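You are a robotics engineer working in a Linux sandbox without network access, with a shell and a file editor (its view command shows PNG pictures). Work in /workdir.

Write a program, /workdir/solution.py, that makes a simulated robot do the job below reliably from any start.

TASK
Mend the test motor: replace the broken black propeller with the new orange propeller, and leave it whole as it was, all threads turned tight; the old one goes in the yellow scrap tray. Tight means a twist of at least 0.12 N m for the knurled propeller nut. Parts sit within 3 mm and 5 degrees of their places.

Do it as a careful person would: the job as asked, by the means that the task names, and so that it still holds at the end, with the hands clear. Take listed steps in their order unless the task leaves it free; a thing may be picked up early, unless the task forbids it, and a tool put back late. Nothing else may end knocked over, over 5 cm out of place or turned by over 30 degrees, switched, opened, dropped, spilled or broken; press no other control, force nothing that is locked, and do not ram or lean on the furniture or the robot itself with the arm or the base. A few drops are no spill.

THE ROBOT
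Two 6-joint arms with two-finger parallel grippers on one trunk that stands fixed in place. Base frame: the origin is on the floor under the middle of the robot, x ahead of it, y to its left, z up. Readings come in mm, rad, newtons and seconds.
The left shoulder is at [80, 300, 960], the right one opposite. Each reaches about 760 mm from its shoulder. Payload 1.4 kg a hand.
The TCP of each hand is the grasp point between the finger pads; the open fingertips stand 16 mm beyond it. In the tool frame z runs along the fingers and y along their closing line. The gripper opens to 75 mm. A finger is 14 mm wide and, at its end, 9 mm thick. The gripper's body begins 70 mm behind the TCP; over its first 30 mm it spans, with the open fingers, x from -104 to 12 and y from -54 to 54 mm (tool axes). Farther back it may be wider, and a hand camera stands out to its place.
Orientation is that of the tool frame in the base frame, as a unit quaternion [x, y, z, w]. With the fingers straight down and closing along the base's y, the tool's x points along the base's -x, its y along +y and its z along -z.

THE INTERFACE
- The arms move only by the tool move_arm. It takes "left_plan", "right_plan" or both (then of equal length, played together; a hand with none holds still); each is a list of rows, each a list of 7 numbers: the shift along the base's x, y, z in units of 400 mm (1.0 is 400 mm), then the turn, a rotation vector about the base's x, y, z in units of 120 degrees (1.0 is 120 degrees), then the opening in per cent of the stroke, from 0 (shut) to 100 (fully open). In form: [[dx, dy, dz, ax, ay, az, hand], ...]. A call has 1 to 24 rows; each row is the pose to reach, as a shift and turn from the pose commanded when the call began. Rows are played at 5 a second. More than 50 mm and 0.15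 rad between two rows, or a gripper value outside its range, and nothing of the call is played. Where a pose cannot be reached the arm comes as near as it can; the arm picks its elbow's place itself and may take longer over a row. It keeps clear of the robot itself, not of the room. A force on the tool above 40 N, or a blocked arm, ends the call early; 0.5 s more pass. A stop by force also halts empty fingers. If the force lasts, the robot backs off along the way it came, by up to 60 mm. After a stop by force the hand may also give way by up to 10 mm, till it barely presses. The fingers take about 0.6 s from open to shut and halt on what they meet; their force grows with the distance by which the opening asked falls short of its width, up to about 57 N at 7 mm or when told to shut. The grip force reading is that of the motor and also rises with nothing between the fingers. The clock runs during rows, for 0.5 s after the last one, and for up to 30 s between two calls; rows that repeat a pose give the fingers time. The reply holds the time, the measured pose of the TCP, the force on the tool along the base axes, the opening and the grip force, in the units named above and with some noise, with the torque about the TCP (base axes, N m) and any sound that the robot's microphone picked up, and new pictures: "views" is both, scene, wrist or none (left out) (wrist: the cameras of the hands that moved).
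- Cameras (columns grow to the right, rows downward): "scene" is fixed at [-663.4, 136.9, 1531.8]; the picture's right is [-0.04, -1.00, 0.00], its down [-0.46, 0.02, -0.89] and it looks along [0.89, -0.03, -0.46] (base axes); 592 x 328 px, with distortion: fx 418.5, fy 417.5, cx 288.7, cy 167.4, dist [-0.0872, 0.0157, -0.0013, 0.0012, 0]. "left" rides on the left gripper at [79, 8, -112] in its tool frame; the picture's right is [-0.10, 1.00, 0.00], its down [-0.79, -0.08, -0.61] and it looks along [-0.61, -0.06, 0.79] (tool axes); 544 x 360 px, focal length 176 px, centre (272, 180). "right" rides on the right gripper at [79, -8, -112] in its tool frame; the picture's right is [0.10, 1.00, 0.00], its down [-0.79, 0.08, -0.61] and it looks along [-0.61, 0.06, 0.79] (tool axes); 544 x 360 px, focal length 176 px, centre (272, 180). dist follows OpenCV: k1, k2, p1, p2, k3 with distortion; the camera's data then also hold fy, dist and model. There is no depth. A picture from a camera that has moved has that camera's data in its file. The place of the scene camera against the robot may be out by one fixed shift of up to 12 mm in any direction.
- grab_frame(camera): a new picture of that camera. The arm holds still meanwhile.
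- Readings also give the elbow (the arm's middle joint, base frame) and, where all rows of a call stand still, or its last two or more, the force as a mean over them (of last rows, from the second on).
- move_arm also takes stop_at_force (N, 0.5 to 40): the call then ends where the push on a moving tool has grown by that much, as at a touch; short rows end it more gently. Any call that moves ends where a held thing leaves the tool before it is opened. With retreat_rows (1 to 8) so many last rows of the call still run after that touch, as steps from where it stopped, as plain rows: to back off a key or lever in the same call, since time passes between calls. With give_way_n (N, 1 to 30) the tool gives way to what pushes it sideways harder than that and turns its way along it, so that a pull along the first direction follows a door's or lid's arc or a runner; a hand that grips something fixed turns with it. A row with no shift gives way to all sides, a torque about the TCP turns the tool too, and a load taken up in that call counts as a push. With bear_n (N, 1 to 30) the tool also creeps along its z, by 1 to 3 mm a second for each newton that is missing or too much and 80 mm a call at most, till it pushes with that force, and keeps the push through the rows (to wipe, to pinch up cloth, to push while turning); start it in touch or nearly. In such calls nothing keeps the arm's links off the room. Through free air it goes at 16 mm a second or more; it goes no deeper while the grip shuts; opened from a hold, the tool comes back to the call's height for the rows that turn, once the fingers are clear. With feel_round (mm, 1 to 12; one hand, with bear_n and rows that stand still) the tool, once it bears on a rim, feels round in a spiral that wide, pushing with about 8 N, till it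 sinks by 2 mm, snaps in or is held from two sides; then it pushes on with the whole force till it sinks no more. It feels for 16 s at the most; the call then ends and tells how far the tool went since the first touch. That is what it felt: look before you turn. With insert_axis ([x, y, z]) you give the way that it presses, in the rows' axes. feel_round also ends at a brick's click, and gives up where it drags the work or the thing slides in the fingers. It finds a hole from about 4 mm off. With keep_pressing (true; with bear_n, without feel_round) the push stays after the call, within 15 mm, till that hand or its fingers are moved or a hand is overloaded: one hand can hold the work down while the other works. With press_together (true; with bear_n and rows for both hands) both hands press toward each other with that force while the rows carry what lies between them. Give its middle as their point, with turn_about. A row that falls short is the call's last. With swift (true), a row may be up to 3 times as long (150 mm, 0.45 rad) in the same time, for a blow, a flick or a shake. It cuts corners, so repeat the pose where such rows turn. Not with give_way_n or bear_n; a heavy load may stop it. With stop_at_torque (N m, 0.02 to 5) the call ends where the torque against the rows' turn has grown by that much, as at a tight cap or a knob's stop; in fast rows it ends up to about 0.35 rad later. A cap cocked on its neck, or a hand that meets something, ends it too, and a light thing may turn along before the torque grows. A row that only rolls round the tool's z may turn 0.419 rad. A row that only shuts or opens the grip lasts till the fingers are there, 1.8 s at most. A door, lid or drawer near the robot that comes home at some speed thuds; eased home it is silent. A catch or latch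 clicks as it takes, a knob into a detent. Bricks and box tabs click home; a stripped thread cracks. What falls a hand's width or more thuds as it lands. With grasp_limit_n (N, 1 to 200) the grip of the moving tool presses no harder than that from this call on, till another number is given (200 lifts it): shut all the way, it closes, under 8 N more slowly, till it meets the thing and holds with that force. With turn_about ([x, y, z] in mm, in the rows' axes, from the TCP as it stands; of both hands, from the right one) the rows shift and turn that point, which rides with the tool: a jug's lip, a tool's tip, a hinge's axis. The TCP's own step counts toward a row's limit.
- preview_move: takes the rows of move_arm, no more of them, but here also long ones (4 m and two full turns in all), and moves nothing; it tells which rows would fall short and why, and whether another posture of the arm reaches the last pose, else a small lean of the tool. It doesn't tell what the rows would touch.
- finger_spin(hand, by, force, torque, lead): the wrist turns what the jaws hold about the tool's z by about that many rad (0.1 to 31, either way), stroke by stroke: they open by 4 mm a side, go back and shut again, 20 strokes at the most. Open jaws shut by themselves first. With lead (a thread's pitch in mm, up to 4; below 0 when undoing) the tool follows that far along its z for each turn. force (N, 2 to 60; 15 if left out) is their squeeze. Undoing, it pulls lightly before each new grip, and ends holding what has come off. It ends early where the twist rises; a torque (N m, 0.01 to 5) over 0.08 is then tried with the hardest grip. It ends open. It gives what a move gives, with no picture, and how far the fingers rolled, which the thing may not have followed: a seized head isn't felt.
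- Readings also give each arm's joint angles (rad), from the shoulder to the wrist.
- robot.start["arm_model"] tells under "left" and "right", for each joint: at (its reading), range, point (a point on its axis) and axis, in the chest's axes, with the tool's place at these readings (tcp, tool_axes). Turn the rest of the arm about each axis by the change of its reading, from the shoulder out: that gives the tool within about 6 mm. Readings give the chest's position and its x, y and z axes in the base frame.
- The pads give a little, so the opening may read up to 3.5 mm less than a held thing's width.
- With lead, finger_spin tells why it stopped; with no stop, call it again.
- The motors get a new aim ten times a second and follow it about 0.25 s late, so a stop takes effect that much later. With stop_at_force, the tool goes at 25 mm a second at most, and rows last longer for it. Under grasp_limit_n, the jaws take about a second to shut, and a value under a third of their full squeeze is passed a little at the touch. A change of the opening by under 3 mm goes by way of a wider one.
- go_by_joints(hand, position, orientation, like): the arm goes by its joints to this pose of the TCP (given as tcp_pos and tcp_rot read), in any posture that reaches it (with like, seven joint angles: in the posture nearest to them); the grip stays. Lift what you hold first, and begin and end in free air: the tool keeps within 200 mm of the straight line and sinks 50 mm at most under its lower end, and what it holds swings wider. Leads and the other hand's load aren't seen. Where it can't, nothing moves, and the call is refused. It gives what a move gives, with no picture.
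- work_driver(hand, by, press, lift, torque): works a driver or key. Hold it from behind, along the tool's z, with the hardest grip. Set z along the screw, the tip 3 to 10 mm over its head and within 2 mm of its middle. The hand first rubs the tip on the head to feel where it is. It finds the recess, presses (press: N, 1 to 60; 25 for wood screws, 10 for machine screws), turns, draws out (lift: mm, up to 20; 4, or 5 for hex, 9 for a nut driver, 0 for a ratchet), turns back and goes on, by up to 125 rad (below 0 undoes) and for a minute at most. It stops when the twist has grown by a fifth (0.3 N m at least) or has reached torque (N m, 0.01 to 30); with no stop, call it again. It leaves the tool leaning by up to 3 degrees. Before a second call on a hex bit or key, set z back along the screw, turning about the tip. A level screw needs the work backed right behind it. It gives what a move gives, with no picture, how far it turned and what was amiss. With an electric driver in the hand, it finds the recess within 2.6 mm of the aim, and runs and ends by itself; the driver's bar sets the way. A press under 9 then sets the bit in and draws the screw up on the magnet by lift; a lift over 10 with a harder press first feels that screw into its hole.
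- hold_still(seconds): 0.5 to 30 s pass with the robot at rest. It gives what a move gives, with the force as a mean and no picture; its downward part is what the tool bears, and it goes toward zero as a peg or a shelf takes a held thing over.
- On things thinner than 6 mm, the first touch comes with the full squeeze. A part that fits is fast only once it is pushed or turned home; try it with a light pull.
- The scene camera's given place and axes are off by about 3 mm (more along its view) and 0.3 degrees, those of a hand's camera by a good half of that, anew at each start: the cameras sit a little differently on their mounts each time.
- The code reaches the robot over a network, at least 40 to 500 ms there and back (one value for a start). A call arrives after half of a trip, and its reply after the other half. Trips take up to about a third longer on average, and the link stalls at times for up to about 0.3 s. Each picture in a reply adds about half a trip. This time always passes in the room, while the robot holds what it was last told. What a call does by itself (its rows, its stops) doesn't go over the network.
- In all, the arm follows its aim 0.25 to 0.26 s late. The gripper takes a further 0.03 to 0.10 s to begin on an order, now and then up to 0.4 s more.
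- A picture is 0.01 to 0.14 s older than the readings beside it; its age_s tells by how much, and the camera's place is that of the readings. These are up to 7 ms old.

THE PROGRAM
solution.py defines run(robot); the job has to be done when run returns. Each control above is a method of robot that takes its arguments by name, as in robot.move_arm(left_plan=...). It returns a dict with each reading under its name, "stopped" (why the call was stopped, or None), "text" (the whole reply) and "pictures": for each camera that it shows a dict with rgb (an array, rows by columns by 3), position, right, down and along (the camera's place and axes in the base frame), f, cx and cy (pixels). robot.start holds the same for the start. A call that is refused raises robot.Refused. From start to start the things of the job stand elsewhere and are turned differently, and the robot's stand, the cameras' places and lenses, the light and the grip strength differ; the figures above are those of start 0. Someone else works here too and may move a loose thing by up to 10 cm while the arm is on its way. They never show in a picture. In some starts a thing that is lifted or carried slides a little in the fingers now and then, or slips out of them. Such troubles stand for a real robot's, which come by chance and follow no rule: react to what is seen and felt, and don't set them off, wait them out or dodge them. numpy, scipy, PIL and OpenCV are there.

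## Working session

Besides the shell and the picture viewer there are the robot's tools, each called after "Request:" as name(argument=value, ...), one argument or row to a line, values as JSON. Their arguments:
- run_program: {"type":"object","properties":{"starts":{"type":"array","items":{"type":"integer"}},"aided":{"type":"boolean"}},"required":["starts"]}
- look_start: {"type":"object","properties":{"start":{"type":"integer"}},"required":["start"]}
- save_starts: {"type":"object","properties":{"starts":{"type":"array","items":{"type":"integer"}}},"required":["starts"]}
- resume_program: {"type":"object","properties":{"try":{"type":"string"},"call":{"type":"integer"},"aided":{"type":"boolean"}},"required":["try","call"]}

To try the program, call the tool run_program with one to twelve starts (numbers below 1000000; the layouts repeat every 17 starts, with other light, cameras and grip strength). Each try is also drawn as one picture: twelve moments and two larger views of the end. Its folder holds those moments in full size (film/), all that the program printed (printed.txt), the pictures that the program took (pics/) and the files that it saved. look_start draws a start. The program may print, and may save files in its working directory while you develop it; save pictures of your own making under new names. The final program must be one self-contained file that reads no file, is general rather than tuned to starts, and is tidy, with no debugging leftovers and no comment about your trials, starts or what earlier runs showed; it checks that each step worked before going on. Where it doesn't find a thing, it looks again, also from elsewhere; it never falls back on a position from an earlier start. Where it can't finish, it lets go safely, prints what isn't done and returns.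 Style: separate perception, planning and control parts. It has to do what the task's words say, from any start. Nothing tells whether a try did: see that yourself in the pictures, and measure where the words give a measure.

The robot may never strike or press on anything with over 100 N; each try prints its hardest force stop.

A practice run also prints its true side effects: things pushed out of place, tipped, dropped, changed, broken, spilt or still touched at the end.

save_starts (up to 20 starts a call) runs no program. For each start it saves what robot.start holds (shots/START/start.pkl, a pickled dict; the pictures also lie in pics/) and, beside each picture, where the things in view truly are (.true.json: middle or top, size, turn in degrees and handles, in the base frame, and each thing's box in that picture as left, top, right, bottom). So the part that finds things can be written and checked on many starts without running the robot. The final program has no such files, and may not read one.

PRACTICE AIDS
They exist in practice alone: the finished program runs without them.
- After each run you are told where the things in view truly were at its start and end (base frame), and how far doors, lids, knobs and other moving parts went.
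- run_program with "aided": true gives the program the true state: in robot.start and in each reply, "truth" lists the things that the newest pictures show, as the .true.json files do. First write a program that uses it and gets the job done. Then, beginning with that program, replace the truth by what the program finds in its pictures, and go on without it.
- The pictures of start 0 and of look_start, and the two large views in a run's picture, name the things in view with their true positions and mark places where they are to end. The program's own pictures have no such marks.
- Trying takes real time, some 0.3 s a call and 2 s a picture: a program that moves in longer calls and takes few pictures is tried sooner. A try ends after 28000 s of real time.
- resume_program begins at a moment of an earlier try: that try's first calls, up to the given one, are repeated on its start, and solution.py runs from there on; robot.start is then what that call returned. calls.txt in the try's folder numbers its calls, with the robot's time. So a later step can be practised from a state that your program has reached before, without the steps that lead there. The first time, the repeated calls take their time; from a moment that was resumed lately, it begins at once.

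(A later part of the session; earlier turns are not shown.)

```bash
cd /workdir; cat src/f_job.py
```

```text
# =============================================================================
# The job
# =============================================================================

class Hand:
    """The working arm's skills, and what it knows of where the parts are."""

    TRAVEL_HEIGHT = 182.0
    MOST_SEARCHES = 16

    def __init__(self, arm):
        self.arm, self.planner = arm, None
        self.places = {part: level(UP * part.seat) for part in (NUT, CONE)}
        self.held = self.hold = self.grip = None
        self.lost, self.sought, self.dim = set(), set(), set()
        self.first_views, self.searches = [], 0

    # ---- seeing

    def shapes(self, but=None):
        """The parts at their places, as things that hide others."""
        if self.held:
            self.places[self.held] = self.arm.tool @ self.hold
        return [piece for part, place in self.places.items() if part not in (but, TRAY, *self.lost)
                for piece in placed(place, plain(part.shape))]

    def look(self):
        """Take a picture, and correct the calibration by it if the stand is in sight."""
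        arm = self.arm
        view, doubt = arm.snapshot(), arm.calibration.doubt(arm.joints)
        shape = STAND + self.shapes()
        if CONE not in (self.held, *self.lost) and on_shaft(self.places[CONE]):
            shape += placed(self.places[CONE], CONE.shape)
        match = view.fit(np.eye(4), shape, doubt)
        if match.score < 0.7:
            match = best([match, view.fit(np.eye(4), shape, 4 * doubt, view.slide(np.eye(4), shape, 25), (8, 5, 3, 2))])
        view.shows_stand = match.score > 0.6 and match.count > 30
        if view.shows_stand:
            arm.calibration.add(arm.joints, view.camera, match)
            view.camera = arm.tool @ arm.mount
        return view

    def sees(self, view, part):
        """Whether a part is about where it was; its place is brought up to date."""
        place = self.places[part]
        if on_shaft(place):
            doubt = spread(0.3, 0.3, 2, 0.01, 0.01, 0.1)
        else:
            doubt = in_own_axes(place, spread(6, 6, 3 if part.period and not lying(place) else 0.5, 0.02, 0.02, 0.1))
        match = recognise(view, part, place, doubt)
        if match.score > 0.55:
            self.places[part] = level(place[:3, 3], heading(match.pose[:, 0])) if on_shaft(place) else match.pose
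        return match.score > 0.55

    def sees_seated(self, part):
        """Whether a new picture shows a part at its height on the shaft."""
        place = level(UP * part.seat, heading(self.places[part][:, 0]))
        match = recognise(self.look(), part, place, spread(0.3, 0.3, 3, 0.01, 0.01, 0.1))
        return match.score > 0.5 and match.pose[2, 3] < part.seat + 3.5

    def locate(self, views, part):
        """What some views tell of a part: its pose or None, and the places that are worth a closer look."""
        others = STAND[1:] + self.shapes(part)
        if part is NUT:
            others += placed(self.places[TRAY], TRAY.shape)
        known = self.planner.unknown < 10 if part in self.places else np.ones(GRID.shape[:2], bool)
        sure, hints = [], []
        for match in search(views, part, others, () if part in (NEW, TRAY) else self.first_views, 0.4 + 0.6 * known):
            plausible = known[cells_of(match.pose[:3, 3])]
            if match.score > (0.65 if plausible else 0.8):
                sure.append(match)
            elif plausible:
                hints.append(match.pose[:3, 3])
        if part in self.places and part is not TRAY:
            sure += [match for match in [find_on_shaft(views, part)] if match.score > 0.5]
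        return best(sure).pose, hints

    def seek(self, part, views=()):
        """Look round for a part until two pictures agree on where it is."""
        self.lost.add(part)
        self.sought.add(part)
        self.searches += 1
        top, last = self.places.get(part, np.eye(4))[:3, 2:].T
        centres = [last] * int(norm(last[:2]) > 40) + [np.zeros(3), [0, -200, 0], [0, 170, 0]]
        viewpoints = [viewpoint for centre in centres for viewpoint in self.planner.viewpoints(centre)[:4]]
        views, inspected = list(views), [centres[0]]
        while True:
            place, hints = self.locate(views, part) if len(views) > 1 else (None, [])
            if place is not None:
                break
            if hints and min(norm((hints[0] - np.array(inspected))[:, :2])) > 40 and len(inspected) < 4:
                inspected.append(hints[0])
                viewpoints = self.planner.viewpoints(hints[0])[:3] + viewpoints
            if not viewpoints or self.searches > self.MOST_SEARCHES:
                raise Trouble(f"the {part.name} is nowhere to be seen")
            self.travel(viewpoints.pop(0))
            if not self.held and self.arm.stroke < 100:
                self.arm.open(FULL_OPENING)
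            views = views[-5:] + [self.look()]
            self.has_moved(views[-1])
        if on_shaft(place):
            height = np.clip(place[2, 3], NUT.seat, THREAD_TOP) if part is NUT else part.seat
            place = level(UP * height, heading(place[:, 0]))
        elif part is NUT and (lying(place) or top[2] < -0.7):
            place = NUT.facing(place, top)
        elif part.period and lying(place):
            place = raised(place, ground(carry(place, part.middle)) - carry(place, part.points)[:, 2].min())
        elif part is NEW and on_holder(place) and (part not in self.places or norm((place[:3, 3] - last)[:2]) > 10):
            self.planner.holder = level([*place[:2, 3], 0], heading(place[:, 0]))
        self.places[part] = place
        self.lost.remove(part)
        if not part.period:
            self.watch_blades(views)

    def watch_blades(self, views):
        """See how the new propeller is turned, which is free to swing until the nut is tight."""
        if self.held is not NEW and on_shaft(self.places[NEW]):
            blades = find_on_shaft(views, NEW)
            if blades.score > 0.5:
                self.places[NEW] = level(UP * NEW.seat, heading(blades.pose[:, 0]))

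    def has_moved(self, view):
        """Whether a part seems to have left its place on the table; if so it is found again.

        One that turns out to be where it was is too `dim` there to be watched in passing.
        """
        for part, place in self.places.items():
            watched = part not in (self.held, OLD, *self.lost, *self.dim) and not on_shaft(place)
            if watched and view.lacks(part, place, STAND + self.shapes(part)):
                self.seek(part, [view])
                if norm(carry(self.places[part], part.middle) - carry(place, part.middle)) < 8:
                    self.dim.add(part)
                return True
        return False

    def holds(self, play=4.0):
        """Whether the fingers stand as far apart as the part is wide; the pads give by about 1 mm."""
        return self.held is not None and abs(self.arm.opening - self.grip.width + 1) < play

    def check_hold(self):
        if not self.holds():
            raise Trouble(f"the {self.held.name} is not between the fingers")

    def measure_hold(self):
        """See how the held part lies in the fingers."""
        view = self.look()
        self.check_hold()
        if self.held.period:
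            doubt = spread(2, 0.5, 1.5, 0.015, 0.04, 0.03)
        else:
            doubt = spread(2, 0.5, 0.5, 0.015, 0.02, 0.015)
        match = view.fit(self.arm.tool @ self.hold, self.held.shape, doubt, None, (8, 5, 3, 2, 2))
        if match.score > 0.4:
            self.hold = inverse(self.arm.tool) @ match.pose
        return view

    @property
    def height(self):
        """Of the held part's underside."""
        return (self.arm.tool @ self.hold)[2, 3]

    # ---- moving things

    def travel(self, goal):
        """Go to a pose, over the top of everything unless it is close by."""
        arm = self.arm
        if norm((goal - arm.tool)[:2, 3]) > 25 or angle_between(goal, arm.tool) > 0.3:
            if arm.tool[2, 3] < self.TRAVEL_HEIGHT - 10:
                arm.move(raised(arm.tool, self.TRAVEL_HEIGHT - arm.tool[2, 3]))
            arm.swing(arm.posture(raised(goal, max(0, self.TRAVEL_HEIGHT - goal[2, 3]))))
        if norm((goal - arm.tool)[:3, 3]) > 5:
            arm.move(goal)

    def approach(self, part, grip, certain, higher=0.0):
        """Bring the open fingers to a grip. Tells whether they are there and nothing has moved meanwhile.

        Unless its place is `certain`, the part is looked for anew if it cannot be made out on the way.
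        """
        first, tool = self.places[part], grip.tool
        for height in (45, 18):
            self.travel(hover(tool, height))
            self.arm.open(grip.opening)
            view = self.look()
            if self.has_moved(view):
                return False
            if not self.sees(view, part) and not certain:
                self.seek(part, [view])
                return False
            place = self.places[part]
            if norm((place - first)[:3, 3]) > 12:
                return False
            axis = 0 if part.period else 2
            turned = wrap(heading(place[:, axis]) - heading(first[:, axis])) if abs(first[2, axis]) < 0.7 else 0
            tool = level(carry(place, part.middle), turned) @ pose(-carry(first, part.middle)) @ grip.tool
        self.arm.move(raised(tool, higher + 3), 6)
        self.arm.settle(raised(tool, higher), PAD, *((0.8, 1.2) if grip.square else (2, 2)))
        if norm(carry(self.arm.tool, PAD) - carry(raised(tool, higher), PAD)) > 4:
            self.planner.failed.append(grip.tool)
            self.arm.move(hover(tool, 45), 6)
            return False
        return True

    def take_hold(self, part, grip):
        """Shut the fingers on a part."""
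        self.arm.shut(part.squeeze)
        place = self.places[part]
        if grip.square:
            place = level(place[:3, 3], heading(-self.arm.tool[:, 0] if part is NUT else place[:, 0]))
        self.held, self.grip, self.hold = part, grip, held_at(self.arm.tool, part, place)
        self.hold[1, 3] *= not grip.square

    def lift(self):
        """Draw the held part straight up and clear of what it stood on."""
        start, before = self.arm.tool, self.height
        rise = max(SHAFT_TOP + 15 - before, 12) if on_shaft(start @ self.hold) else 22
        self.arm.move(raised(start, rise), 3, free=False)
        if self.height < before + rise - 10:
            self.let_go()
            raise Trouble("a part does not come off")
        self.arm.move(hover(start, max(rise + 5, 45)), 10)
        view = self.measure_hold()
        if on_shaft(start @ self.hold):
            self.watch_blades([view, view])

    def shove(self, part, grip, certain):
        """Slide a part out of a place where it cannot be gripped, and see where it has got to."""
        arm = self.arm
        if self.approach(part, grip, certain):
            self.planner.failed.append(grip.tool)
            self.lost.add(part)
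            tool = arm.tool
            if grip.width:
                tool = raised(tool, -5)
                arm.move(tool, 2, free=False)
                arm.shut(8)
            arm.move(pose(grip.shift) @ tool, 4, free=False)
            arm.open(grip.opening)
            arm.move(hover(arm.tool, 45), 8, free=False)
            self.places[part] = pose(grip.shift) @ self.places[part]
            self.seek(part, [self.look()])

    def make_room(self, part):
        """Move the nut and the cone if they crowd a part on the table. Tells whether they did."""
        near = [other for other in (NUT, CONE) if other is not part and not on_shaft(self.places[other])
                and gap(carry(self.places[other], other.points), self.places[part], part.shape) < 40]
        for other in near:
            self.pick_up(other, insist=False)
            self.put_down(berth=50)
        return bool(near)

    def pick_up(self, part, insist=True):
        """Grip and lift a part, shoving it about first if need be and, to `insist`, moving others too."""
        higher, former, failures = 0.0, None, len(self.planner.failed)
        for _ in range(10):
            place = self.places[part]
            middle = carry(place, part.middle)
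            certain, former = on_shaft(place) or (former is not None and norm(middle - former) < 6), middle
            loose = not on_shaft(place) and not on_holder(place)
            grip = self.planner.grip(part, place)
            shove = None
            if loose and (grip is None or len(self.planner.failed) >= failures + 2):
                shove = self.planner.shove(part, place)
            if shove:
                self.shove(part, shove, certain)
                higher, failures = 0.0, len(self.planner.failed)
            elif grip is None:
                if not (loose and insist and self.make_room(part)):
                    break
            elif self.approach(part, grip, certain, higher):
                self.take_hold(part, grip)
                if self.holds(2.2):
                    self.lift()
                    return
                higher += 1.5 if self.arm.opening > grip.width else -1.0
                self.held = None
                self.arm.open(grip.opening)
                if not on_shaft(place):
                    self.planner.failed.append(grip.tool)
        self.lost.add(part)
        raise Trouble(f"the {part.name} cannot be got hold of")

    def let_go(self):
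        if self.held:
            self.places[self.held], self.held = self.arm.tool @ self.hold, None
        self.arm.relax()
        self.arm.open(self.grip.opening)

    def put_down(self, berth=25):
        """Set the held part on a free spot of the table, `berth` away from the job's other things."""
        part = self.held
        for _ in range(3):
            place = self.planner.spot(part, self.hold, self.grip.opening, berth)
            if place is None:
                raise Trouble(f"there is no room for the {part.name}")
            self.travel(hover(place @ inverse(self.hold), 35))
            if not self.has_moved(self.measure_hold()):
                break
        tool = place @ inverse(self.hold)
        tool = raised(tool, max(0, -carry(tool, hand_points(self.grip.width))[:, 2].min()))
        self.travel(hover(tool, 22))
        self.arm.move(raised(tool, 6), 6)
        self.arm.move(raised(tool, -4), 2, free=False)
        self.check_hold()
        self.let_go()
        self.arm.move(tool @ pose(-22 * UP), 8)
        self.arm.move(raised(tool @ pose(-35 * UP), 10))
        if tilt(place) <= 0.3:
            self.places[part] = level([*self.places[part][:2, 3], 0], heading(self.places[part][:, 0]))
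        view = self.look()
        if tilt(place) > 0.3 or not self.sees(view, part):
            self.seek(part, [view])

    def fetch(self, part):
        """Pick a part up squarely, by way of the table if the first grip cannot be square."""
        for _ in range(4):
            self.pick_up(part)
            if self.grip.square:
                return
            self.put_down()
        raise Trouble(f"the {part.name} cannot be gripped squarely")

    # ---- work on the shaft

    def aim_at_shaft(self, place):
        """Hold the part at a place just over the shaft. Gives the tool's pose."""
        if self.height > place[2, 3] + 9 or norm(self.arm.tool[:2, 3]) > 20:
            self.travel(raised(place, SHAFT_TOP + 20 - place[2, 3]) @ inverse(self.hold))
            self.measure_hold()
            self.arm.move(raised(place, 3) @ inverse(self.hold), 6)
        if not self.measure_hold().shows_stand:
            raise Trouble("the motor is not in sight")
        tool = place @ inverse(self.hold)
        self.arm.settle(tool, self.hold[:3, 3], along=1.8)
        return tool

    def push_down(self, tool, height):
        """From a pose over the shaft, aim the held part's underside at a height."""
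        self.arm.move(raised(tool, height - (tool @ self.hold)[2, 3]), 2, free=False)
        self.check_hold()

    def thread_on(self, yaw, rim):
        """Lower the held part until its hole is well past a rim on the shaft. Gives the pose it started from."""
        for offset in ((0, 0), (0, 0), (1.2, 0), (-1.2, 0), (0, 1.2), (0, -1.2), (0, 0), (2.4, 0), (-2.4, 0),
                       (1.2, 1.2), (-1.2, -1.2), (1.2, -1.2), (-1.2, 1.2)):
            tool = self.aim_at_shaft(level(UP * (rim + 4), yaw) @ pose([*offset, 0]))
            self.push_down(tool, rim - 7)
            if self.height < rim - 3:
                self.push_down(tool, rim - 14)
                if self.height < rim - 7:
                    return tool
            elif not self.held.period:
                self.hold = self.hold @ pose(UP * (rim - self.height))
            self.arm.move(raised(tool, rim + 7 - (tool @ self.hold)[2, 3]), 3, free=False)
        raise Trouble(f"the {self.held.name} does not go onto the shaft")

    def regrip_nut(self, yaw, squeeze=NUT.squeeze):
        """Take hold of the nut on the shaft with the hand at a yaw. Gives the tool's pose."""
        arm = self.arm
        tool = grasp(UP * (self.places[NUT][2, 3] + NUT.hold), yaw)
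        if norm((tool - arm.tool)[:3, 3]) > 10:
            self.travel(raised(tool, 25))
            arm.open(NUT.width + 19)
            self.look()
            arm.move(raised(tool, 3), 6)
        else:
            now = self.planner.yaw() + wrap(heading(-arm.tool[:, 0]) - self.planner.yaw())
            arm.screw(grasp(tool[:3, 3], now), yaw - now, 0)
        self.look()
        arm.settle(tool, PAD, across=1.2, along=1.5)
        self.grip = Grip(tool, NUT.width + 19, NUT.width, True)
        arm.shut(squeeze)
        self.held, self.hold = NUT, inverse(arm.tool) @ level(UP * self.places[NUT][2, 3], yaw)
        self.check_hold()
        return tool

    def release_nut(self, height):
        self.let_go()
        self.places[NUT] = level(UP * height)

    def recover(self):
        """After a mishap, get the hand empty and clear, and find the part that it held."""
        arm, part = self.arm, self.held
        if self.holds():
            if self.height < SHAFT_TOP + 15:
                self.lift()
            self.put_down()
        elif part:
            self.let_go()
            self.lost.add(part)
        if arm.tool[2, 3] < self.TRAVEL_HEIGHT:
            arm.move(hover(arm.tool, 40), 5, free=False)
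        arm.regain()
        while self.lost:
            self.seek(next(iter(self.lost)))

    def withdraw(self):
        """Lower what may still be held until it rests, and take the open hand up and well clear."""
        arm = self.arm
        if self.holds():
            points = np.r_[carry(arm.tool @ self.hold, self.held.points), carry(arm.tool, hand_points(self.grip.width))]
            with suppress(Trouble):
                arm.move(raised(arm.tool, -points[:, 2].min()), 4, free=False, stop_at_force=12)
        if self.held:
            self.let_go()
        if arm.tool[2, 3] < self.TRAVEL_HEIGHT:
            arm.move(raised(arm.tool, self.TRAVEL_HEIGHT + 15 - arm.tool[2, 3]), 10, free=False)
        arm.open(FULL_OPENING)
        rest = arm.calibration.trunk @ pose([-50, 0, 110]) @ arm.chain.pose(arm.chain.home)
        arm.swing(arm.posture(rest))


class Job:
    """The steps of the job. Each can be begun again from wherever a mishap has left the parts."""

    ATTEMPTS = 6
    TIGHT = 0.22

    def __init__(self, robot):
        self.arms = [Arm(robot, side) for side in ("left", "right")]
        self.hand, self.nut_tight = None, False

    def steps(self):
        return [("find the motor, the tray and the new propeller", self.survey),
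                ("take off the nose cone", self.take_off_cone),
                ("take off the nut", self.take_off_nut),
                ("put the old propeller in the tray", self.scrap_old),
                ("fit the new propeller", self.fit_new),
                ("put the nut on and tighten it", self.fit_nut),
                ("put the nose cone back", self.fit_cone)]

    def attempt(self, step):
        """Carry out a step, beginning again after a mishap. Tells whether it is done."""
        for mishaps in range(self.ATTEMPTS):
            try:
                if mishaps and self.hand and self.hand.planner:
                    self.hand.recover()
                step()
                return True
            except Trouble as trouble:
                print(f"Mishap: {trouble}.")
        return False

    def finish(self):
        """Set down what may still be held and take the hand away."""
        for step in (self.hand.recover, self.hand.withdraw) if self.hand else ():
            try:
                step()
            except Trouble as trouble:
                print(f"Mishap: {trouble}.")

    def find_motor(self):
        """Look over the table with both hands. Gives the stand's pose in the base frame."""
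        rests = [raised(arm.chain.pose(arm.chain.home), 60) for arm in self.arms]
        for arm, rest in zip(self.arms, rests):
            arm.calibration = Calibration(arm.chain, arm.mount)
            arm.swing(arm.posture(rest))
        for inward, distance in ((0.52, 350), (0.15, 350), (0.8, 350), (0.52, 260)):
            for arm, rest, sign in zip(self.arms, rests, (-1, 1)):
                place = np.r_[arm.shoulder[:2], 1010] + turn(UP * sign * inward) @ [distance, 0, 0]
                arm.swing(arm.posture(arm.leaned(grasp(place, sign * inward), 0.44)))
                match = find_stand(arm.snapshot())
                arm.swing(arm.posture(rest))
                if match.score > 0.7:
                    return match.pose
        raise Trouble("the motor is nowhere to be seen")

    def survey(self):
        stand = self.find_motor()
        arm = min(self.arms, key=lambda arm: norm(arm.shoulder - stand[:3, 3]))
        outward = arm.outward(stand[:3, 3])
        arm.swing(arm.posture(arm.leaned(grasp(stand[:3, 3] + UP * 250 - 70 * outward, heading(outward)), 0.3)))
        view = arm.snapshot()
        match = find_stand(view)
        if match.score < 0.7:
            raise Trouble("the motor is not where it was seen")
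        arm.calibration = Calibration(arm.chain, arm.mount, match.pose)
        arm.calibration.add(arm.joints, view.camera, match)
        hand = self.hand = Hand(arm)
        sights = [(view, arm.joints)]
        for side in (-1.2, 1.2, 0):
            arm.swing(arm.posture(grasp(UP * 192, heading(arm.outward(np.zeros(3))) + side)))
            sights.append((hand.look(), arm.joints))
        for view, joints in sights:
            view.camera = arm.calibration.tool(joints) @ arm.mount
        views = [view for view, _ in sights]
        old = find_on_shaft(views, OLD)
        if old.score < 0.5:
            raise Trouble("the old propeller is not on the motor")
        hand.places[OLD] = level(UP * OLD.seat, heading(old.pose[:, 0]))
        hand.first_views = [view.without(STAND[1:] + hand.shapes()) for view in views]
        hand.planner = Planner(arm, bare_table(views), hand.places)
        hand.seek(NEW, views)
        hand.seek(TRAY, views)

    def take_off_cone(self):
        if on_shaft(self.hand.places[CONE]):
            self.hand.pick_up(CONE)
            self.hand.put_down()

    def take_off_nut(self):
        hand, arm = self.hand, self.hand.arm
        if not on_shaft(hand.places[NUT]):
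            return
        rise, self.nut_tight = THREAD_PITCH * STROKE / np.pi, False
        for stroke in range(24):
            tool = hand.regrip_nut(hand.planner.yaw() - STROKE, NUT.squeeze if stroke else 60)
            height = hand.places[NUT][2, 3]
            if stroke or height < THREAD_TOP - 2:
                height += rise
                arm.screw(tool, 2 * STROKE, rise, free=False)
            before = hand.height
            arm.move(raised(arm.tool, 6), 3, free=False)
            if hand.height > before + 2.5:
                hand.lift()
                hand.put_down()
                return
            hand.release_nut(height)
        raise Trouble("the nut does not come off")

    def scrap_old(self):
        hand, arm = self.hand, self.hand.arm
        if in_tray(hand.places[OLD], hand.places[TRAY]):
            return
        hand.pick_up(OLD)
        opening = hand.grip.width + 15
        for height in (80, 45):
            tool = hand.planner.over_tray(hand.hold, opening)
            if tool is None:
                raise Trouble("the tray is out of reach")
            hand.travel(raised(tool, height))
            view = hand.measure_hold()
            if not hand.sees(view, TRAY):
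                hand.seek(TRAY, [view])
        tool = hand.planner.over_tray(hand.hold, opening)
        hand.travel(raised(tool, 40))
        arm.move(raised(tool, 10), 10)
        arm.move(tool, 3, free=False)
        hand.grip = hand.grip._replace(opening=opening)
        hand.let_go()
        arm.move(hover(tool, 70), 12)
        place = hand.places[OLD]
        hand.places[OLD] = level([*place[:2, 3], TRAY_FLOOR], heading(place[:, 0]))
        view = hand.look()
        hand.sees(view, TRAY)
        if not hand.sees(view, OLD):
            hand.seek(OLD, [view])
        if not in_tray(hand.places[OLD], hand.places[TRAY]):
            raise Trouble("the old propeller is not in the tray")

    def lay_out(self):
        """Move a fallen nut or cone that could not be gripped with a propeller on the shaft."""
        hand = self.hand
        for part in (NUT, CONE):
            if hand.planner.ahead(part).grip(part, hand.places[part]) is None:
                hand.pick_up(part)
                hand.put_down()

    def uncover(self, part):
        """Strip the shaft again if a part has fallen where the blades keep the hand from it."""
        hand, place = self.hand, self.hand.places[part]
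        if on_shaft(hand.places[NEW]) and 10 < norm(place[:2, 3]) < 150 and hand.planner.grip(part, place) is None:
            self.take_off_nut()
            hand.pick_up(NEW)
            hand.put_down()

    def fit_new(self):
        hand = self.hand
        if not (on_shaft(hand.places[NEW]) and hand.sees_seated(NEW)):
            self.lay_out()
            hand.fetch(NEW)
            yaw = hand.planner.mounting_yaw(NEW, hand.hold, heading(hand.planner.blades[:, 0]) + np.array([0, np.pi]))
            hand.push_down(hand.thread_on(yaw, SHAFT_TOP), NEW.seat - 5)
            hand.let_go()
            hand.places[NEW] = level(UP * NEW.seat, yaw)
            hand.arm.move(raised(hand.arm.tool, 40), 10)
            if not hand.sees_seated(NEW):
                raise Trouble("the new propeller is not on its seat")

    def fit_nut(self):
        hand = self.hand
        if not on_shaft(hand.places[NUT]):
            self.uncover(NUT)
            if not on_shaft(hand.places[NEW]):
                self.fit_new()
            hand.fetch(NUT)
            hand.thread_on(hand.planner.yaw() + STROKE, SHAFT_TOP)
            hand.release_nut(THREAD_TOP)
            if NUT in hand.sought and hand.sees_seated(NUT):
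                self.reject_nut()
        if not self.tighten_nut():
            self.reject_nut()
        hand.arm.move(raised(hand.arm.tool, 30), 10)
        if hand.places[NUT][2, 3] > NUT.seat + 3:
            self.take_off_nut()
            raise Trouble("the nut bound before it was down")
        if not hand.sees_seated(NUT):
            raise Trouble("the nut is not down on the propeller")
        self.nut_tight = True

    def reject_nut(self):
        """A nut that is upside down slides over the thread. Set it aside, to be turned over."""
        hand = self.hand
        hand.places[NUT] = level(UP * NUT.seat)
        hand.regrip_nut(hand.planner.yaw())
        hand.lift()
        hand.put_down()
        hand.places[NUT] = NUT.facing(hand.places[NUT], -UP)
        raise Trouble("the nut's thread does not catch")

    def tighten_nut(self):
        """Turn the nut down. Tells whether the twist was twice read `TIGHT` over that of free turning."""
        hand, arm = self.hand, self.hand.arm
        twists = [0.04]
        for _ in range(20):
            tool = hand.regrip_nut(hand.planner.yaw() + STROKE)
            height, idle = hand.places[NUT][2, 3], np.median(twists[:12])
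            count = 3 if height > NUT.seat + 2 else 14
            for _ in range(count):
                drop = THREAD_PITCH * STROKE / np.pi / count
                tool = arm.screw(tool, -2 * STROKE / count, -drop, free=False, load=arm.torques(-3 * UP))
                height = max(height - drop, NUT.seat)
                twists.append(arm.twist)
                if sum(twist > idle + self.TIGHT for twist in twists[-5:]) >= 2:
                    hand.release_nut(height)
                    return True
            hand.release_nut(height)
        return False

    def fit_cone(self):
        hand, arm = self.hand, self.hand.arm
        self.uncover(CONE)
        if not self.nut_tight:
            self.fit_nut()
        hand.fetch(CONE)
        yaw = hand.planner.mounting_yaw(CONE, hand.hold, np.radians(np.arange(-180, 180, 15)), 0.0)
        arm.heard("snap")
        tool = hand.thread_on(yaw, NUT_TOP)
        for depth in (8, 13, 19, 26):
            hand.push_down(tool, CONE.seat - depth)
            if arm.heard("snap"):
                break
        else:
            raise Trouble("the nose cone does not snap home")
        hand.let_go()
        hand.places[CONE] = level(UP * CONE.seat, yaw)
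        arm.move(raised(arm.tool, 45), 10)
        if not hand.sees_seated(CONE):
            raise Trouble("the nose cone is not on its seat")


def run(robot):
    job = Job(robot)
    steps = job.steps()
    while steps and job.attempt(steps[0][1]):
        steps.pop(0)
    job.finish()
    for name, _ in steps:
        print(f"Not done: {name}.")
    if not steps:
        print("The motor is mended.")
```

```bash
cd /workdir; cat src/d_planning.py; cat src/b_shapes.py
```

```text
# =============================================================================
# Planning
# =============================================================================

# A way to take hold of a part. With a `square` grip it can go straight onto the shaft.
# A grip with a `shift` only serves to move the part along the table; with no `width` it merely pushes.
Grip = namedtuple("Grip", "tool opening width square shift", defaults=(False, None))

PAD = np.array([0.0, 0.0, 10.0])
STROKE = 1.6


def hover(tool, height):
    """A pose on the way to or from a grip: straight above it at first, then back along the fingers."""
    return raised(tool, min(height, 22)) @ pose(-UP * max(height - 22, 0))


def pinch(point, line, pitch):
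    """The tool's pose for closing the pads along a line through a point, swung about it from the steepest."""
    fingers = unit(line * line[2] - UP)
    return pose(point, np.c_[np.cross(line, fingers), line, fingers] @ turn([0, pitch, 0])) @ pose(-PAD)


def held_at(tool, part, place):
    """A part's pose in the tool's frame. A propeller fits either way up, so its top is taken to face the wrist."""
    return part.facing(inverse(tool) @ place, -UP) if part.period else inverse(tool) @ place


def as_held(part, hold):
    """The pose in which a held part meets the table when the fingers point straight down."""
    return part.resting(FINGERS_DOWN @ hold[:3, :3])


def on_shaft(place):
    return norm(place[:2, 3]) < 4 and place[2, 3] > 90


def lying(place):
    return tilt(place) > 0.75


def on_holder(place):
    return abs(place[2, 3] - HOLDER_HEIGHT) < 9 and tilt(place) < 0.15


def in_tray(place, tray):
    points = carry(inverse(tray) @ place, OLD.points)
    return (np.abs(points) < [126, 50, 45]).all() and points[:, 2].mean() < 25


class Planner:
    """Chooses grips, viewpoints and places to set things down, for one arm."""

    def __init__(self, arm, table, places):
        self.arm, self.places, self.table = arm, places, table
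        self.blades, self.holder, self.reserved, self.failed = places[OLD], None, [], []
        self.room = CELL * cv2.distanceTransform(table.astype(np.uint8), cv2.DIST_L2, 5)

    @cached_property
    def unknown(self):
        """How deep each cell lies in what is neither bare table nor one of the job's things."""
        unknown = ~self.table
        for place, shape in [(np.eye(4), STAND)] + [(place, part.shape) for part, place in self.places.items()]:
            unknown &= footprint(place, shape, len(GRID)) > 45
        return CELL * cv2.distanceTransform(unknown.astype(np.uint8), cv2.DIST_L2, 5)

    @cached_property
    def margin(self):
        """How far each cell lies from the table's edge and from other people's things."""
        return CELL * cv2.distanceTransform((self.unknown < 8).astype(np.uint8), cv2.DIST_L2, 5)

    def overhang(self, tool, opening):
        """How far the low parts of the hand reach over what is not known."""
        hand = carry(tool, hand_points(opening))
        return self.unknown[cells_of(hand[hand[:, 2] < 110])].max(initial=0)

    def yaw(self, place=(0, 0, 0)):
        """The heading of the arm's plane through a place."""
        return heading(self.arm.outward(place))

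    def obstacles(self, but):
        things = [(np.eye(4), [BASE] + STAND[2:]), (self.arm.calibration.trunk, ROBOT_FRONT)] + self.reserved
        if self.holder is not None:
            things.append((self.holder, HOLDER))
        return things + [(place, TRAY_WALLS if part is TRAY else part.shape)
                         for part, place in self.places.items() if part is not but]

    def ahead(self, part):
        """The planner for the time when a part is fitted: for the nut and the cone, a propeller is on the shaft."""
        later = copy(self)
        later.reserved = [] if part.period else [(self.blades, NEW.shape)]
        return later

    def clearance(self, tool, opening, part):
        """How near the hand comes to anything but `part` on its way to a pose."""
        hand = hand_points(opening)
        points = np.concatenate([carry(hover(tool, height), hand) for height in (0, 15, 35, 60, 90, 120)])
        return min(gap(points, place, shape) for place, shape in self.obstacles(part))

    def reach(self, tool, point):
        """The pose leaned about a point of the tool until it is in easy reach, and a cost; or None."""
        joints = self.arm.solve(hover(tool, 40), margin=0.05)
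        if joints is None:
            return None, np.inf
        axes = self.arm.calibration.tool(joints)[:3, :3]
        leaned = pose(carry(tool, point) - axes @ point, axes)
        cost = 60 * angle_between(tool, leaned) + 12 * max(0, 1.1 - joints[2]) + abs(joints[5]) ** 2
        return leaned, cost

    # ---- grips

    def grips(self, part, place):
        """Grips on a part, before reach and clearance are looked at, each with a cost."""
        upright = tilt(place) < (0.07 if part.period else 0.3)
        frame = level(place[:3, 3], heading(place[:, 0])) if upright else place
        body = carry(frame, UP * min(part.hold - PAD[2], part.middle[2] if lying(place) else np.inf))
        if part.period:
            spans = [] if lying(place) or on_holder(place) else [(frame[:3, 1], part.width)]
        elif upright or tilt(place) > np.pi - 0.3:
            spans = [(turn(UP * (self.yaw(body) + yaw))[:, 1], part.width) for yaw in np.arange(0, np.pi, np.pi / 12)]
        else:
            spans = [(unit(np.cross(UP, frame[:3, 2])), part.width)]
            if lying(place) and part is NUT:
                spans.append((frame[:3, 2], part.thickness))
        pitches = [0] if on_shaft(place) else [0, -0.25, -0.45, 0.3, 0.6, 0.8]
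        for (line, width), sign, pitch, play in product(spans, (1, -1), pitches, (19, 10)):
            square = upright and not pitch
            cost = 19 - play + 40 * (not square) + 20 * abs(pitch)
            yield Grip(pinch(body, sign * line, pitch), width + play, width, square), cost
        if part.period and not lying(place) and not on_shaft(place):
            for side, station, sign, pitch in product((0, np.pi), (48, 34, 66), (1, -1), (0, -0.25, 0.25, 0.5)):
                blade = frame @ level(0, side) @ pose([station, 0, BLADE_HEIGHT], turn([BLADE_PITCH, 0, 0]))
                if blade[2, 3] > 13:
                    cost = 30 + abs(station - 48) + 25 * abs(pitch)
                    yield Grip(pinch(blade[:3, 3], sign * blade[:3, 1], pitch), 42, 19.5), cost

    def shoves(self, part, place):
        """Ways to slide a part to where it has more room, each with a cost.

        A propeller is pinched by a blade and dragged; the nut or the cone is pushed with the shut fingers.
        """
        points, middle, things = carry(place, part.points), carry(place, part.middle), self.obstacles(part)
        for yaw, length in product(np.radians(np.arange(0, 360, 30)), (35, 70)):
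            way = turn(UP * (heading(place[:, 0]) + yaw))[:, 0]
            swept = np.concatenate([points + share * length * way for share in (0.1, 0.25, 0.5, 0.75, 1)])
            if (any(gap(swept, *thing) < min(gap(points, *thing), 3) - 2 for thing in things)
                    or self.margin[cells_of(middle + length * way)] < 40):
                continue
            cost = 2 * (70 - min(70, *(gap(middle + length * way, *thing) for thing in things)))
            if part.period:
                starts = [(carry(place, [station, 0, BLADE_HEIGHT]), unit(np.cross(UP, place[:3, 0])), 36, 15)
                          for station in (-82, -62, 62, 82) if station > part.points[:, 0].min() + 8]
            else:
                behind = middle - way * (((middle - points) @ way).max() + 12)
                starts = [(behind, line, 0, 0) for line in (way, np.cross(UP, way))]
            for (point, line, opening, width), sign, pitch in product(starts, (1, -1), (0, -0.3, 0.3, 0.6)):
                tool = pinch(np.r_[point[:2], max(point[2] - 4, FINGERTIP - PAD[2])], sign * line, pitch)
                yield Grip(tool, opening, width, False, way * (length + 8 * (not width))), cost + 20 * abs(pitch)

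    def topples(self, part, place):
        """Ways to tip over a propeller that stands on edge: one open finger sweeps over the top of its hub."""
        if part.period and lying(place):
            hub, axis = carry(place, part.middle), unit(place[:3, 2] * [1, 1, 0])
            for way, sign, pitch in product((axis, -axis), (1, -1), (0, -0.3, 0.3)):
                room = min(gap(carry(place, part.points) + 15 * way, *thing) for thing in self.obstacles(part))
                tool = pinch(hub + 10 * way + 7 * UP, sign * axis, pitch)
                yield Grip(tool, 42, 0, False, 30 * way + 8 * UP), 20 * abs(pitch) - 10 * np.clip(room, -5, 10)

    def choose(self, part, place, options):
        """The best of some grips, brought into reach and clear of the ground; or None."""
        floor = min(carry(place, part.points)[:, 2].min(), 5) if not on_shaft(place) else place[2, 3]
        chosen, least = None, np.inf
        for grip, cost in sorted(options, key=lambda option: option[1]):
            tool, strain = self.reach(grip.tool, PAD) if cost < least else (None, np.inf)
            if cost + strain >= least:
                continue
            hand = carry(tool, hand_points(grip.opening))
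            lift = max(0, (np.maximum(floor, ground(hand)) + 1 - hand[:, 2]).max())
            tool, skew = raised(tool, lift), norm(np.cross(tool[:3, 1], grip.tool[:3, 1]))
            square = grip.square and angle_between(tool, grip.tool) < 0.02
            jaws = carry(tool, np.linspace([0, -grip.opening / 2, FINGERTIP], [0, grip.opening / 2, FINGERTIP], 15))
            clearance = min(self.clearance(tool, grip.opening, part), gap(jaws, self.places[TRAY], TRAY_WALLS))
            if grip.shift is not None:
                ends = [pose(share * grip.shift) @ tool for share in (0.5, 1)]
                clearance = min(clearance, *(self.clearance(end, grip.opening, part) for end in ends))
                strain += self.reach(ends[-1], PAD)[1] + 0.4 * self.overhang(ends[-1], grip.opening)
            cost += (strain + 4 * lift + 30 * (square != grip.square) + 600 * max(0, skew - 0.13)
                     + 3 * max(0, 12 - clearance) + 0.4 * self.overhang(tool, grip.opening)
                     + 40 * sum(norm((tool - failed)[:3, 3]) < 8 and angle_between(tool, failed) < 0.2
                                for failed in self.failed))
            if lying(place) and grip.shift is None:
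                rest = self.righted(part, held_at(tool, part, place), grip.opening)
                cost += 150 * max(0, tilt(rest) - part.rights + 0.4)
            if cost < least and clearance > 0 and lift < 5:
                chosen, least = grip._replace(tool=tool, square=square), cost
        return chosen

    def grip(self, part, place):
        return self.choose(part, place, self.grips(part, place))

    def shove(self, part, place):
        return self.choose(part, place, self.topples(part, place)) or self.choose(part, place, self.shoves(part, place))

    # ---- places

    def righted(self, part, hold, opening):
        """The most upright pose in which a part held at `hold` can be set on the table."""
        fingers, hand = hold[2, :3], hand_points(opening)
        if abs(hold[1, 2]) > 0.7:
            return as_held(part, hold)
        for angle in np.arange(0, np.arccos(np.clip(-fingers[2], -1, 1)) + 0.04, 0.04):
            rest = part.resting(turn(angle * unit(np.cross(UP, fingers))))
            if carry(rest @ inverse(hold), hand[hand[:, 2] < -10])[:, 2].min() > 3:
                break
        return rest

    def handy(self, part, place):
        """Whether a part at a place can be gripped squarely or, if it lies on its side, so as to right it."""
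        grip = self.ahead(part).grip(part, place)
        if grip is None or tilt(place) < part.rights:
            return grip is not None and grip.square
        return tilt(self.righted(part, held_at(grip.tool, part, place), grip.opening)) < part.rights - 0.05

    def spot(self, part, hold, opening, berth):
        """Where and how to set down a part that the hand holds at `hold`, or None.

        A part that cannot be righted from this grip is laid on its side, to be taken the other way round.
        """
        rest = self.righted(part, hold, opening)
        if tilt(rest) >= part.rights:
            rest = part.resting(turn(unit(np.cross(UP, rest[:3, 2])) * (max(part.topple, tilt(rest)) - tilt(rest)))
                                @ rest[:3, :3])
        for room, axes in product((berth, 10), (rest, as_held(part, hold))):
            place = self.free_place(part, hold, opening, room, axes)
            if place is not None:
                return place
        return None

    def free_place(self, part, hold, opening, berth, rest):
        """A place on the bare table for a part at `rest`, preferably a handy one; or None."""
        rises = tilt(rest) < part.rights
        cells = GRID[::6, ::6][(self.room[::6, ::6] > 25) & (norm(GRID[::6, ::6]) < 230)]
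        away, options = cells - self.arm.shoulder[:2], []
        for yaw in np.radians(np.arange(0, 360, 15)):
            outline = cells_of(cells[:, None] + carry(level(0, yaw) @ rest, part.points[::3])[:, :2])
            room, margin = self.room[outline].min(1), self.margin[outline].min(1)
            wrist = np.abs(wrap(heading(np.cross(level(0, yaw)[:3, :3] @ (rest @ inverse(hold))[:3, 1], UP))
                                - heading(away.T)))
            strain = 5 * wrist ** 2 if rises else 60 * np.abs(wrist - np.pi / 2)
            costs = (0.4 * norm(cells) - np.minimum(room, 50) - 0.7 * np.minimum(margin, 100)
                     + np.maximum(np.abs(norm(away) - 340) - 60, 0) + strain)
            fit = (room > 10) & (wrist < (np.pi if tilt(rest) > 0.1 else 2))
            options += [(cost, *cell, yaw) for cost, cell in zip(costs[fit], cells[fit])]
        free = []
        for _, x, y, yaw in sorted(options):
            place = level([x, y, 0], yaw) @ rest
            tool = place @ inverse(hold)
            if (self.overhang(tool, opening) < 15
                    and min(gap(carry(place, part.points), *thing) for thing in self.obstacles(part)) > berth
                    and self.arm.solve(hover(tool, 40), lean=0, margin=0.05) is not None
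                    and self.clearance(tool, opening, part) > 12):
                if self.handy(part, level([x, y, 0], yaw) if rises else place):
                    return place
                free.append(place)
                if len(free) > 60:
                    break
        return free[0] if free else None

    def over_tray(self, hold, opening):
        """The tool's pose for leaving the old propeller in the tray, as low as may be; or None."""
        chosen, least = None, np.inf
        for along, yaw, roll in product((-20, 0, 20), (0, np.pi), (0, -0.3, 0.3, -0.55, 0.55)):
            place = self.places[TRAY] @ level([along, 0, 0], yaw) @ pose([-11, 0, 0], turn([roll, 0, 0]))
            tool, cost = self.reach(place @ inverse(hold), hold[:3, 3])
            cost = 0.3 * cost + 20 * abs(roll) + 0.1 * abs(along)
            if cost >= least:
                continue
            points = np.r_[carry(tool @ hold, OLD.points), carry(tool, hand_points(opening))]
            tool = raised(tool, TRAY_FLOOR + 2 - points[:, 2].min())
            while cost + (tool @ hold)[2, 3] < min(least, 100):
                if self.clearance(tool, opening, OLD) > 6:
                    chosen, least = tool, cost + (tool @ hold)[2, 3]
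                tool = raised(tool, 3)
        return chosen

    def mounting_yaw(self, part, hold, yaws, former=None):
        """Of the yaws that a held part may have on the shaft, one that is easy for the arm and near its `former`."""
        def cost(yaw):
            strain = self.reach(level(UP * part.seat, yaw) @ inverse(hold), PAD)[1]
            return strain if former is None else strain + 6 * abs(wrap(yaw - former))
        return min(yaws, key=cost)

    def viewpoints(self, place):
        """Poses from which the hand's camera sees all round a place, the nearest first."""
        outward, poses = self.arm.outward(place), []
        for back, side in ((0, -1.2), (0, 1.2), (0, 0), (100, 0), (100, 1.4), (100, -1.4)):
            point = np.r_[place[:2], 190 + 0.2 * back] - back * outward
            if 200 < norm((point - self.arm.shoulder)[:2]) < 520:
                poses.append(grasp(point, heading(outward) + side))
        return poses


# =============================================================================
# What the things look like
# =============================================================================

# A shape is a list of convex pieces, the later ones in front. `cue` names the
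# colour that fades at a piece's outline; a piece without one only hides others.
# A `line` is an open outline, given point by point.
Piece = namedtuple("Piece", "points cue line", defaults=(None, False))


@dataclass(eq=False)
class Part:
    """A loose thing. Its origin is the middle of its underside."""

    name: str
    shape: list
    colour: str
    period: float = 0.0     # the turn after which it looks the same; 0 if it is round
    width: float = 0.0      # between the fingers
    hold: float = 0.0       # height of the TCP over its underside
    seat: float = 0.0       # height of its underside on the motor
    squeeze: float = 25.0   # grip force in N
    topple: float = 0.0     # its tilt when it lies on its side
    rights: float = 0.0     # the tilt from which it falls back upright
    thickness: float = 0.0  # between its faces, if it looks the same either way up

    @cached_property
    def points(self):
        return np.concatenate([piece.points for piece in self.shape])

    @cached_property
    def middle(self):
        return UP * self.points[:, 2].max() / 2

    def yaws(self, step):
        """The yaws at which it looks different when upright."""
        return np.arange(0, max(self.period, step / 2), step)

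    def resting(self, axes):
        """Its pose on the table, its middle over the origin, when it is turned to `axes`."""
        return pose(-np.r_[(axes @ self.middle)[:2], (self.points @ axes[2]).min()], axes)

    def facing(self, place, direction):
        """Of the poses that look like `place`, one whose top is toward a direction."""
        if self.thickness and place[:3, 2] @ direction < 0:
            return place @ pose(UP * self.thickness, turn([np.pi, 0, 0]))
        return place


def propeller(cue, short=np.inf):
    """A propeller with its blades along x; the one toward -x may be broken off `short`."""
    stations = np.array([9, 16, 28, 42, 58, 74, 88, 97, 102.3])
    chords = np.array([4.8, 6.3, 8.9, 10.15, 9.87, 8.2, 5.86, 3.77, 2.0])
    pitch = np.interp(stations, [9, 45, 101], [0.51, BLADE_PITCH, 0.2])
    across = np.c_[0 * chords, chords * np.cos(pitch), chords * np.sin(pitch)]
    blade = np.concatenate([np.outer(stations, [1, 0, 0]) + UP * BLADE_HEIGHT + edge * across for edge in (-1, 1)])
    return [Piece(blade, cue), Piece(blade[blade[:, 0] <= short] * [-1, -1, 1], cue),
            Piece(lathe((8.85, 0), (8.85, 11)), cue),
            Piece(box(7, 11, -3, 3, 3, 8)), Piece(box(-11, -7, -3, 3, 3, 8))]


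TABLE_HEIGHT = 740.0
BASE_HEIGHT = 7.3
SHAFT_TOP = 128.0
NUT_TOP = 121.0
THREAD_TOP = 115.0
THREAD_PITCH = 1.0
HOLDER_FOOT = 12.0
HOLDER_HEIGHT = 26.0
TRAY_FLOOR = 4.0
BLADE_PITCH = 0.32
BLADE_HEIGHT = 5.35
FINGERTIP = 17.0
FULL_OPENING = 75.0

LABEL = Piece(box(-46, -33.5, -34.9, 34.9, BASE_HEIGHT, BASE_HEIGHT), "yellow")
STAND = [
    Piece(box(-50, 50, -60, 60, BASE_HEIGHT, BASE_HEIGHT), "bright"),
    LABEL,
    *[Piece(box(x - 3, x + 3, y - 3, y + 3, 6, 46)) for x in (-22, 22) for y in (-22, 22)],
    Piece(box(-27.3, 27.9, -27.6, 27.6, 44.4, 47.7), "dark"),
    Piece(box(22, 52, -17, 17, 20, 58)),
    Piece(lathe((21, 50), (21, 84), (8, 92))),
    Piece(lathe((11.3, 92), (11.3, 98))),
    Piece(lathe((3.15, 98), (3.15, SHAFT_TOP))),
]
BASE = Piece(box(-50, 50, -60, 60, -10, BASE_HEIGHT))
HOLDER = [Piece(box(-40, 40, -25, 25, -10, HOLDER_FOOT)), Piece(lathe((9, HOLDER_FOOT), (9, HOLDER_HEIGHT), (3, 39)))]
ROBOT_FRONT = [Piece(box(-200, 178, -450, 450, 770, 870))]
TRAY_WALLS = [Piece(box(*span, 0, 30)) for span in ((-126, 126, -50, -43), (-126, 126, 43, 50),
                                                    (-126, -120, -50, 50), (120, 126, -50, 50))]

CONE = Part("nose cone", [Piece(lathe((17.3, 0.4), (17.2, 16), (15.3, 24), (12.9, 30), (9.8, 35),
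                                      (6.5, 39), (4.1, 41), (0.5, 42)), "red")],
            "red", width=34.5, hold=20.0, seat=110.0, squeeze=45.0, topple=1.9, rights=0.68)
NUT = Part("nut", [Piece(lathe((10.7, 0), (11.5, 0.8), (11.5, 11.2), (10.7, 12)), "brass")],
           "brass", width=23.0, hold=19.5, seat=109.0, squeeze=40.0, topple=1.57, rights=0.87, thickness=12.0)
HUB = dict(width=17.7, hold=19.8, seat=98.0, topple=1.47, rights=0.8, thickness=11.0)
OLD = Part("black propeller", propeller("dark", short=80), "dark", 2 * np.pi, **HUB)
NEW = Part("orange propeller", propeller("orange"), "orange", np.pi, **HUB)
TRAY = Part("scrap tray", [Piece(np.concatenate([
    lathe((10, z), count=16) + [x * (length - 10), y * (width - 10), 0]
    for length, width, z in ((125, 45.5, 0), (125.5, 49.6, 30)) for x in (-1, 1) for y in (-1, 1)]), "yellow")],
    "yellow", np.pi)

# The left hand's fingers as its camera sees them when fully open, in the tool frame.
FINGER_OUTLINES = (
    np.array([[6.0, -62.22, -54.78], [6.23, -58.19, -45.98], [6.29, -50.15, -27.28],
              [6.1, -43.95, -10.97], [6.16, -42.4, -0.91], [5.94, -40.88, 8.97],
              [5.2, -40.1, 15.17], [3.08, -39.01, 17.09], [-0.05, -38.53, 16.45],
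              [-4.49, -37.6, 13.64], [-17.26, -37.86, 1.67], [-26.92, -37.86, -13.06],
              [-35.49, -37.74, -26.09], [-44.86, -37.57, -41.12]]),
    np.array([[6.39, 60.37, -61.57], [6.22, 59.54, -49.4], [6.03, 51.41, -29.84],
              [6.06, 44.26, -12.79], [5.87, 42.4, -0.93], [5.58, 40.82, 8.84],
              [4.76, 40.45, 15.04], [3.47, 38.61, 17.56], [-0.08, 37.92, 16.66],
              [-4.01, 37.01, 12.17], [-15.57, 36.77, -2.18], [-21.94, 36.93, -11.89],
              [-27.51, 37.07, -20.5], [-34.87, 37.13, -32.92]]),
)


def finger_outlines(side, opening):
    mirror = [1, 1 if side == "left" else -1, 1]
    return [(points + [0, sign * (opening - FULL_OPENING) / 2, 0]) * mirror
            for points, sign in zip(FINGER_OUTLINES, (-1, 1))]


@lru_cache(maxsize=None)
def hand_points(opening):
    """Points all over the fingers, the hand, its camera and the wrist, in the tool frame."""
    depths = np.array([FINGERTIP, 11, 3, -6, -16, -26, -34, -42])
    backs = np.interp(-depths, [-FINGERTIP, 6, 26, 42], [-4, -25, -52, -85])
    thicknesses = np.interp(-depths, [-FINGERTIP, 11, 42], [2, 7, 20])
    fingers = [(x, side * (opening / 2 + out), z) for z, back, thickness in zip(depths, backs, thicknesses)
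               for x in np.arange(6, back - 5, -10) for out in (0, thickness) for side in (-1, 1)]
    blocks = [np.mgrid[-104:12:9j, -54:54:9j, -88:-48:4j], np.mgrid[-78:-8:6j, -35:35:6j, -160:-100:5j],
              np.mgrid[10:94:7j, -24:24:4j, -132:-102:3j], np.mgrid[-99:11:8j, -55:55:8j, -280:-175:6j]]
    return np.concatenate([fingers] + [block.reshape(3, -1).T for block in blocks])


def placed(frame, shape):
    return [piece._replace(points=carry(frame, piece.points)) for piece in shape]


def gap(points, frame, shape):
    """The least distance from some points to the boxes round a shape's pieces; below 0 inside one."""
    points, least = carry(inverse(frame), points), np.inf
    for piece in shape:
        beyond = np.maximum(piece.points.min(0) - points, points - piece.points.max(0))
        least = min(least, (norm(np.maximum(beyond, 0)) + np.minimum(beyond.max(-1), 0)).min())
    return least


def ground(point):
    """The height of the table or of the stand's base under a point."""
    return BASE_HEIGHT * (np.abs(point[..., :2]) < BASE.points[:, :2].max(0) + 2).all(-1)


def plain(shape):
    return [piece._replace(cue=None) for piece in shape]
```

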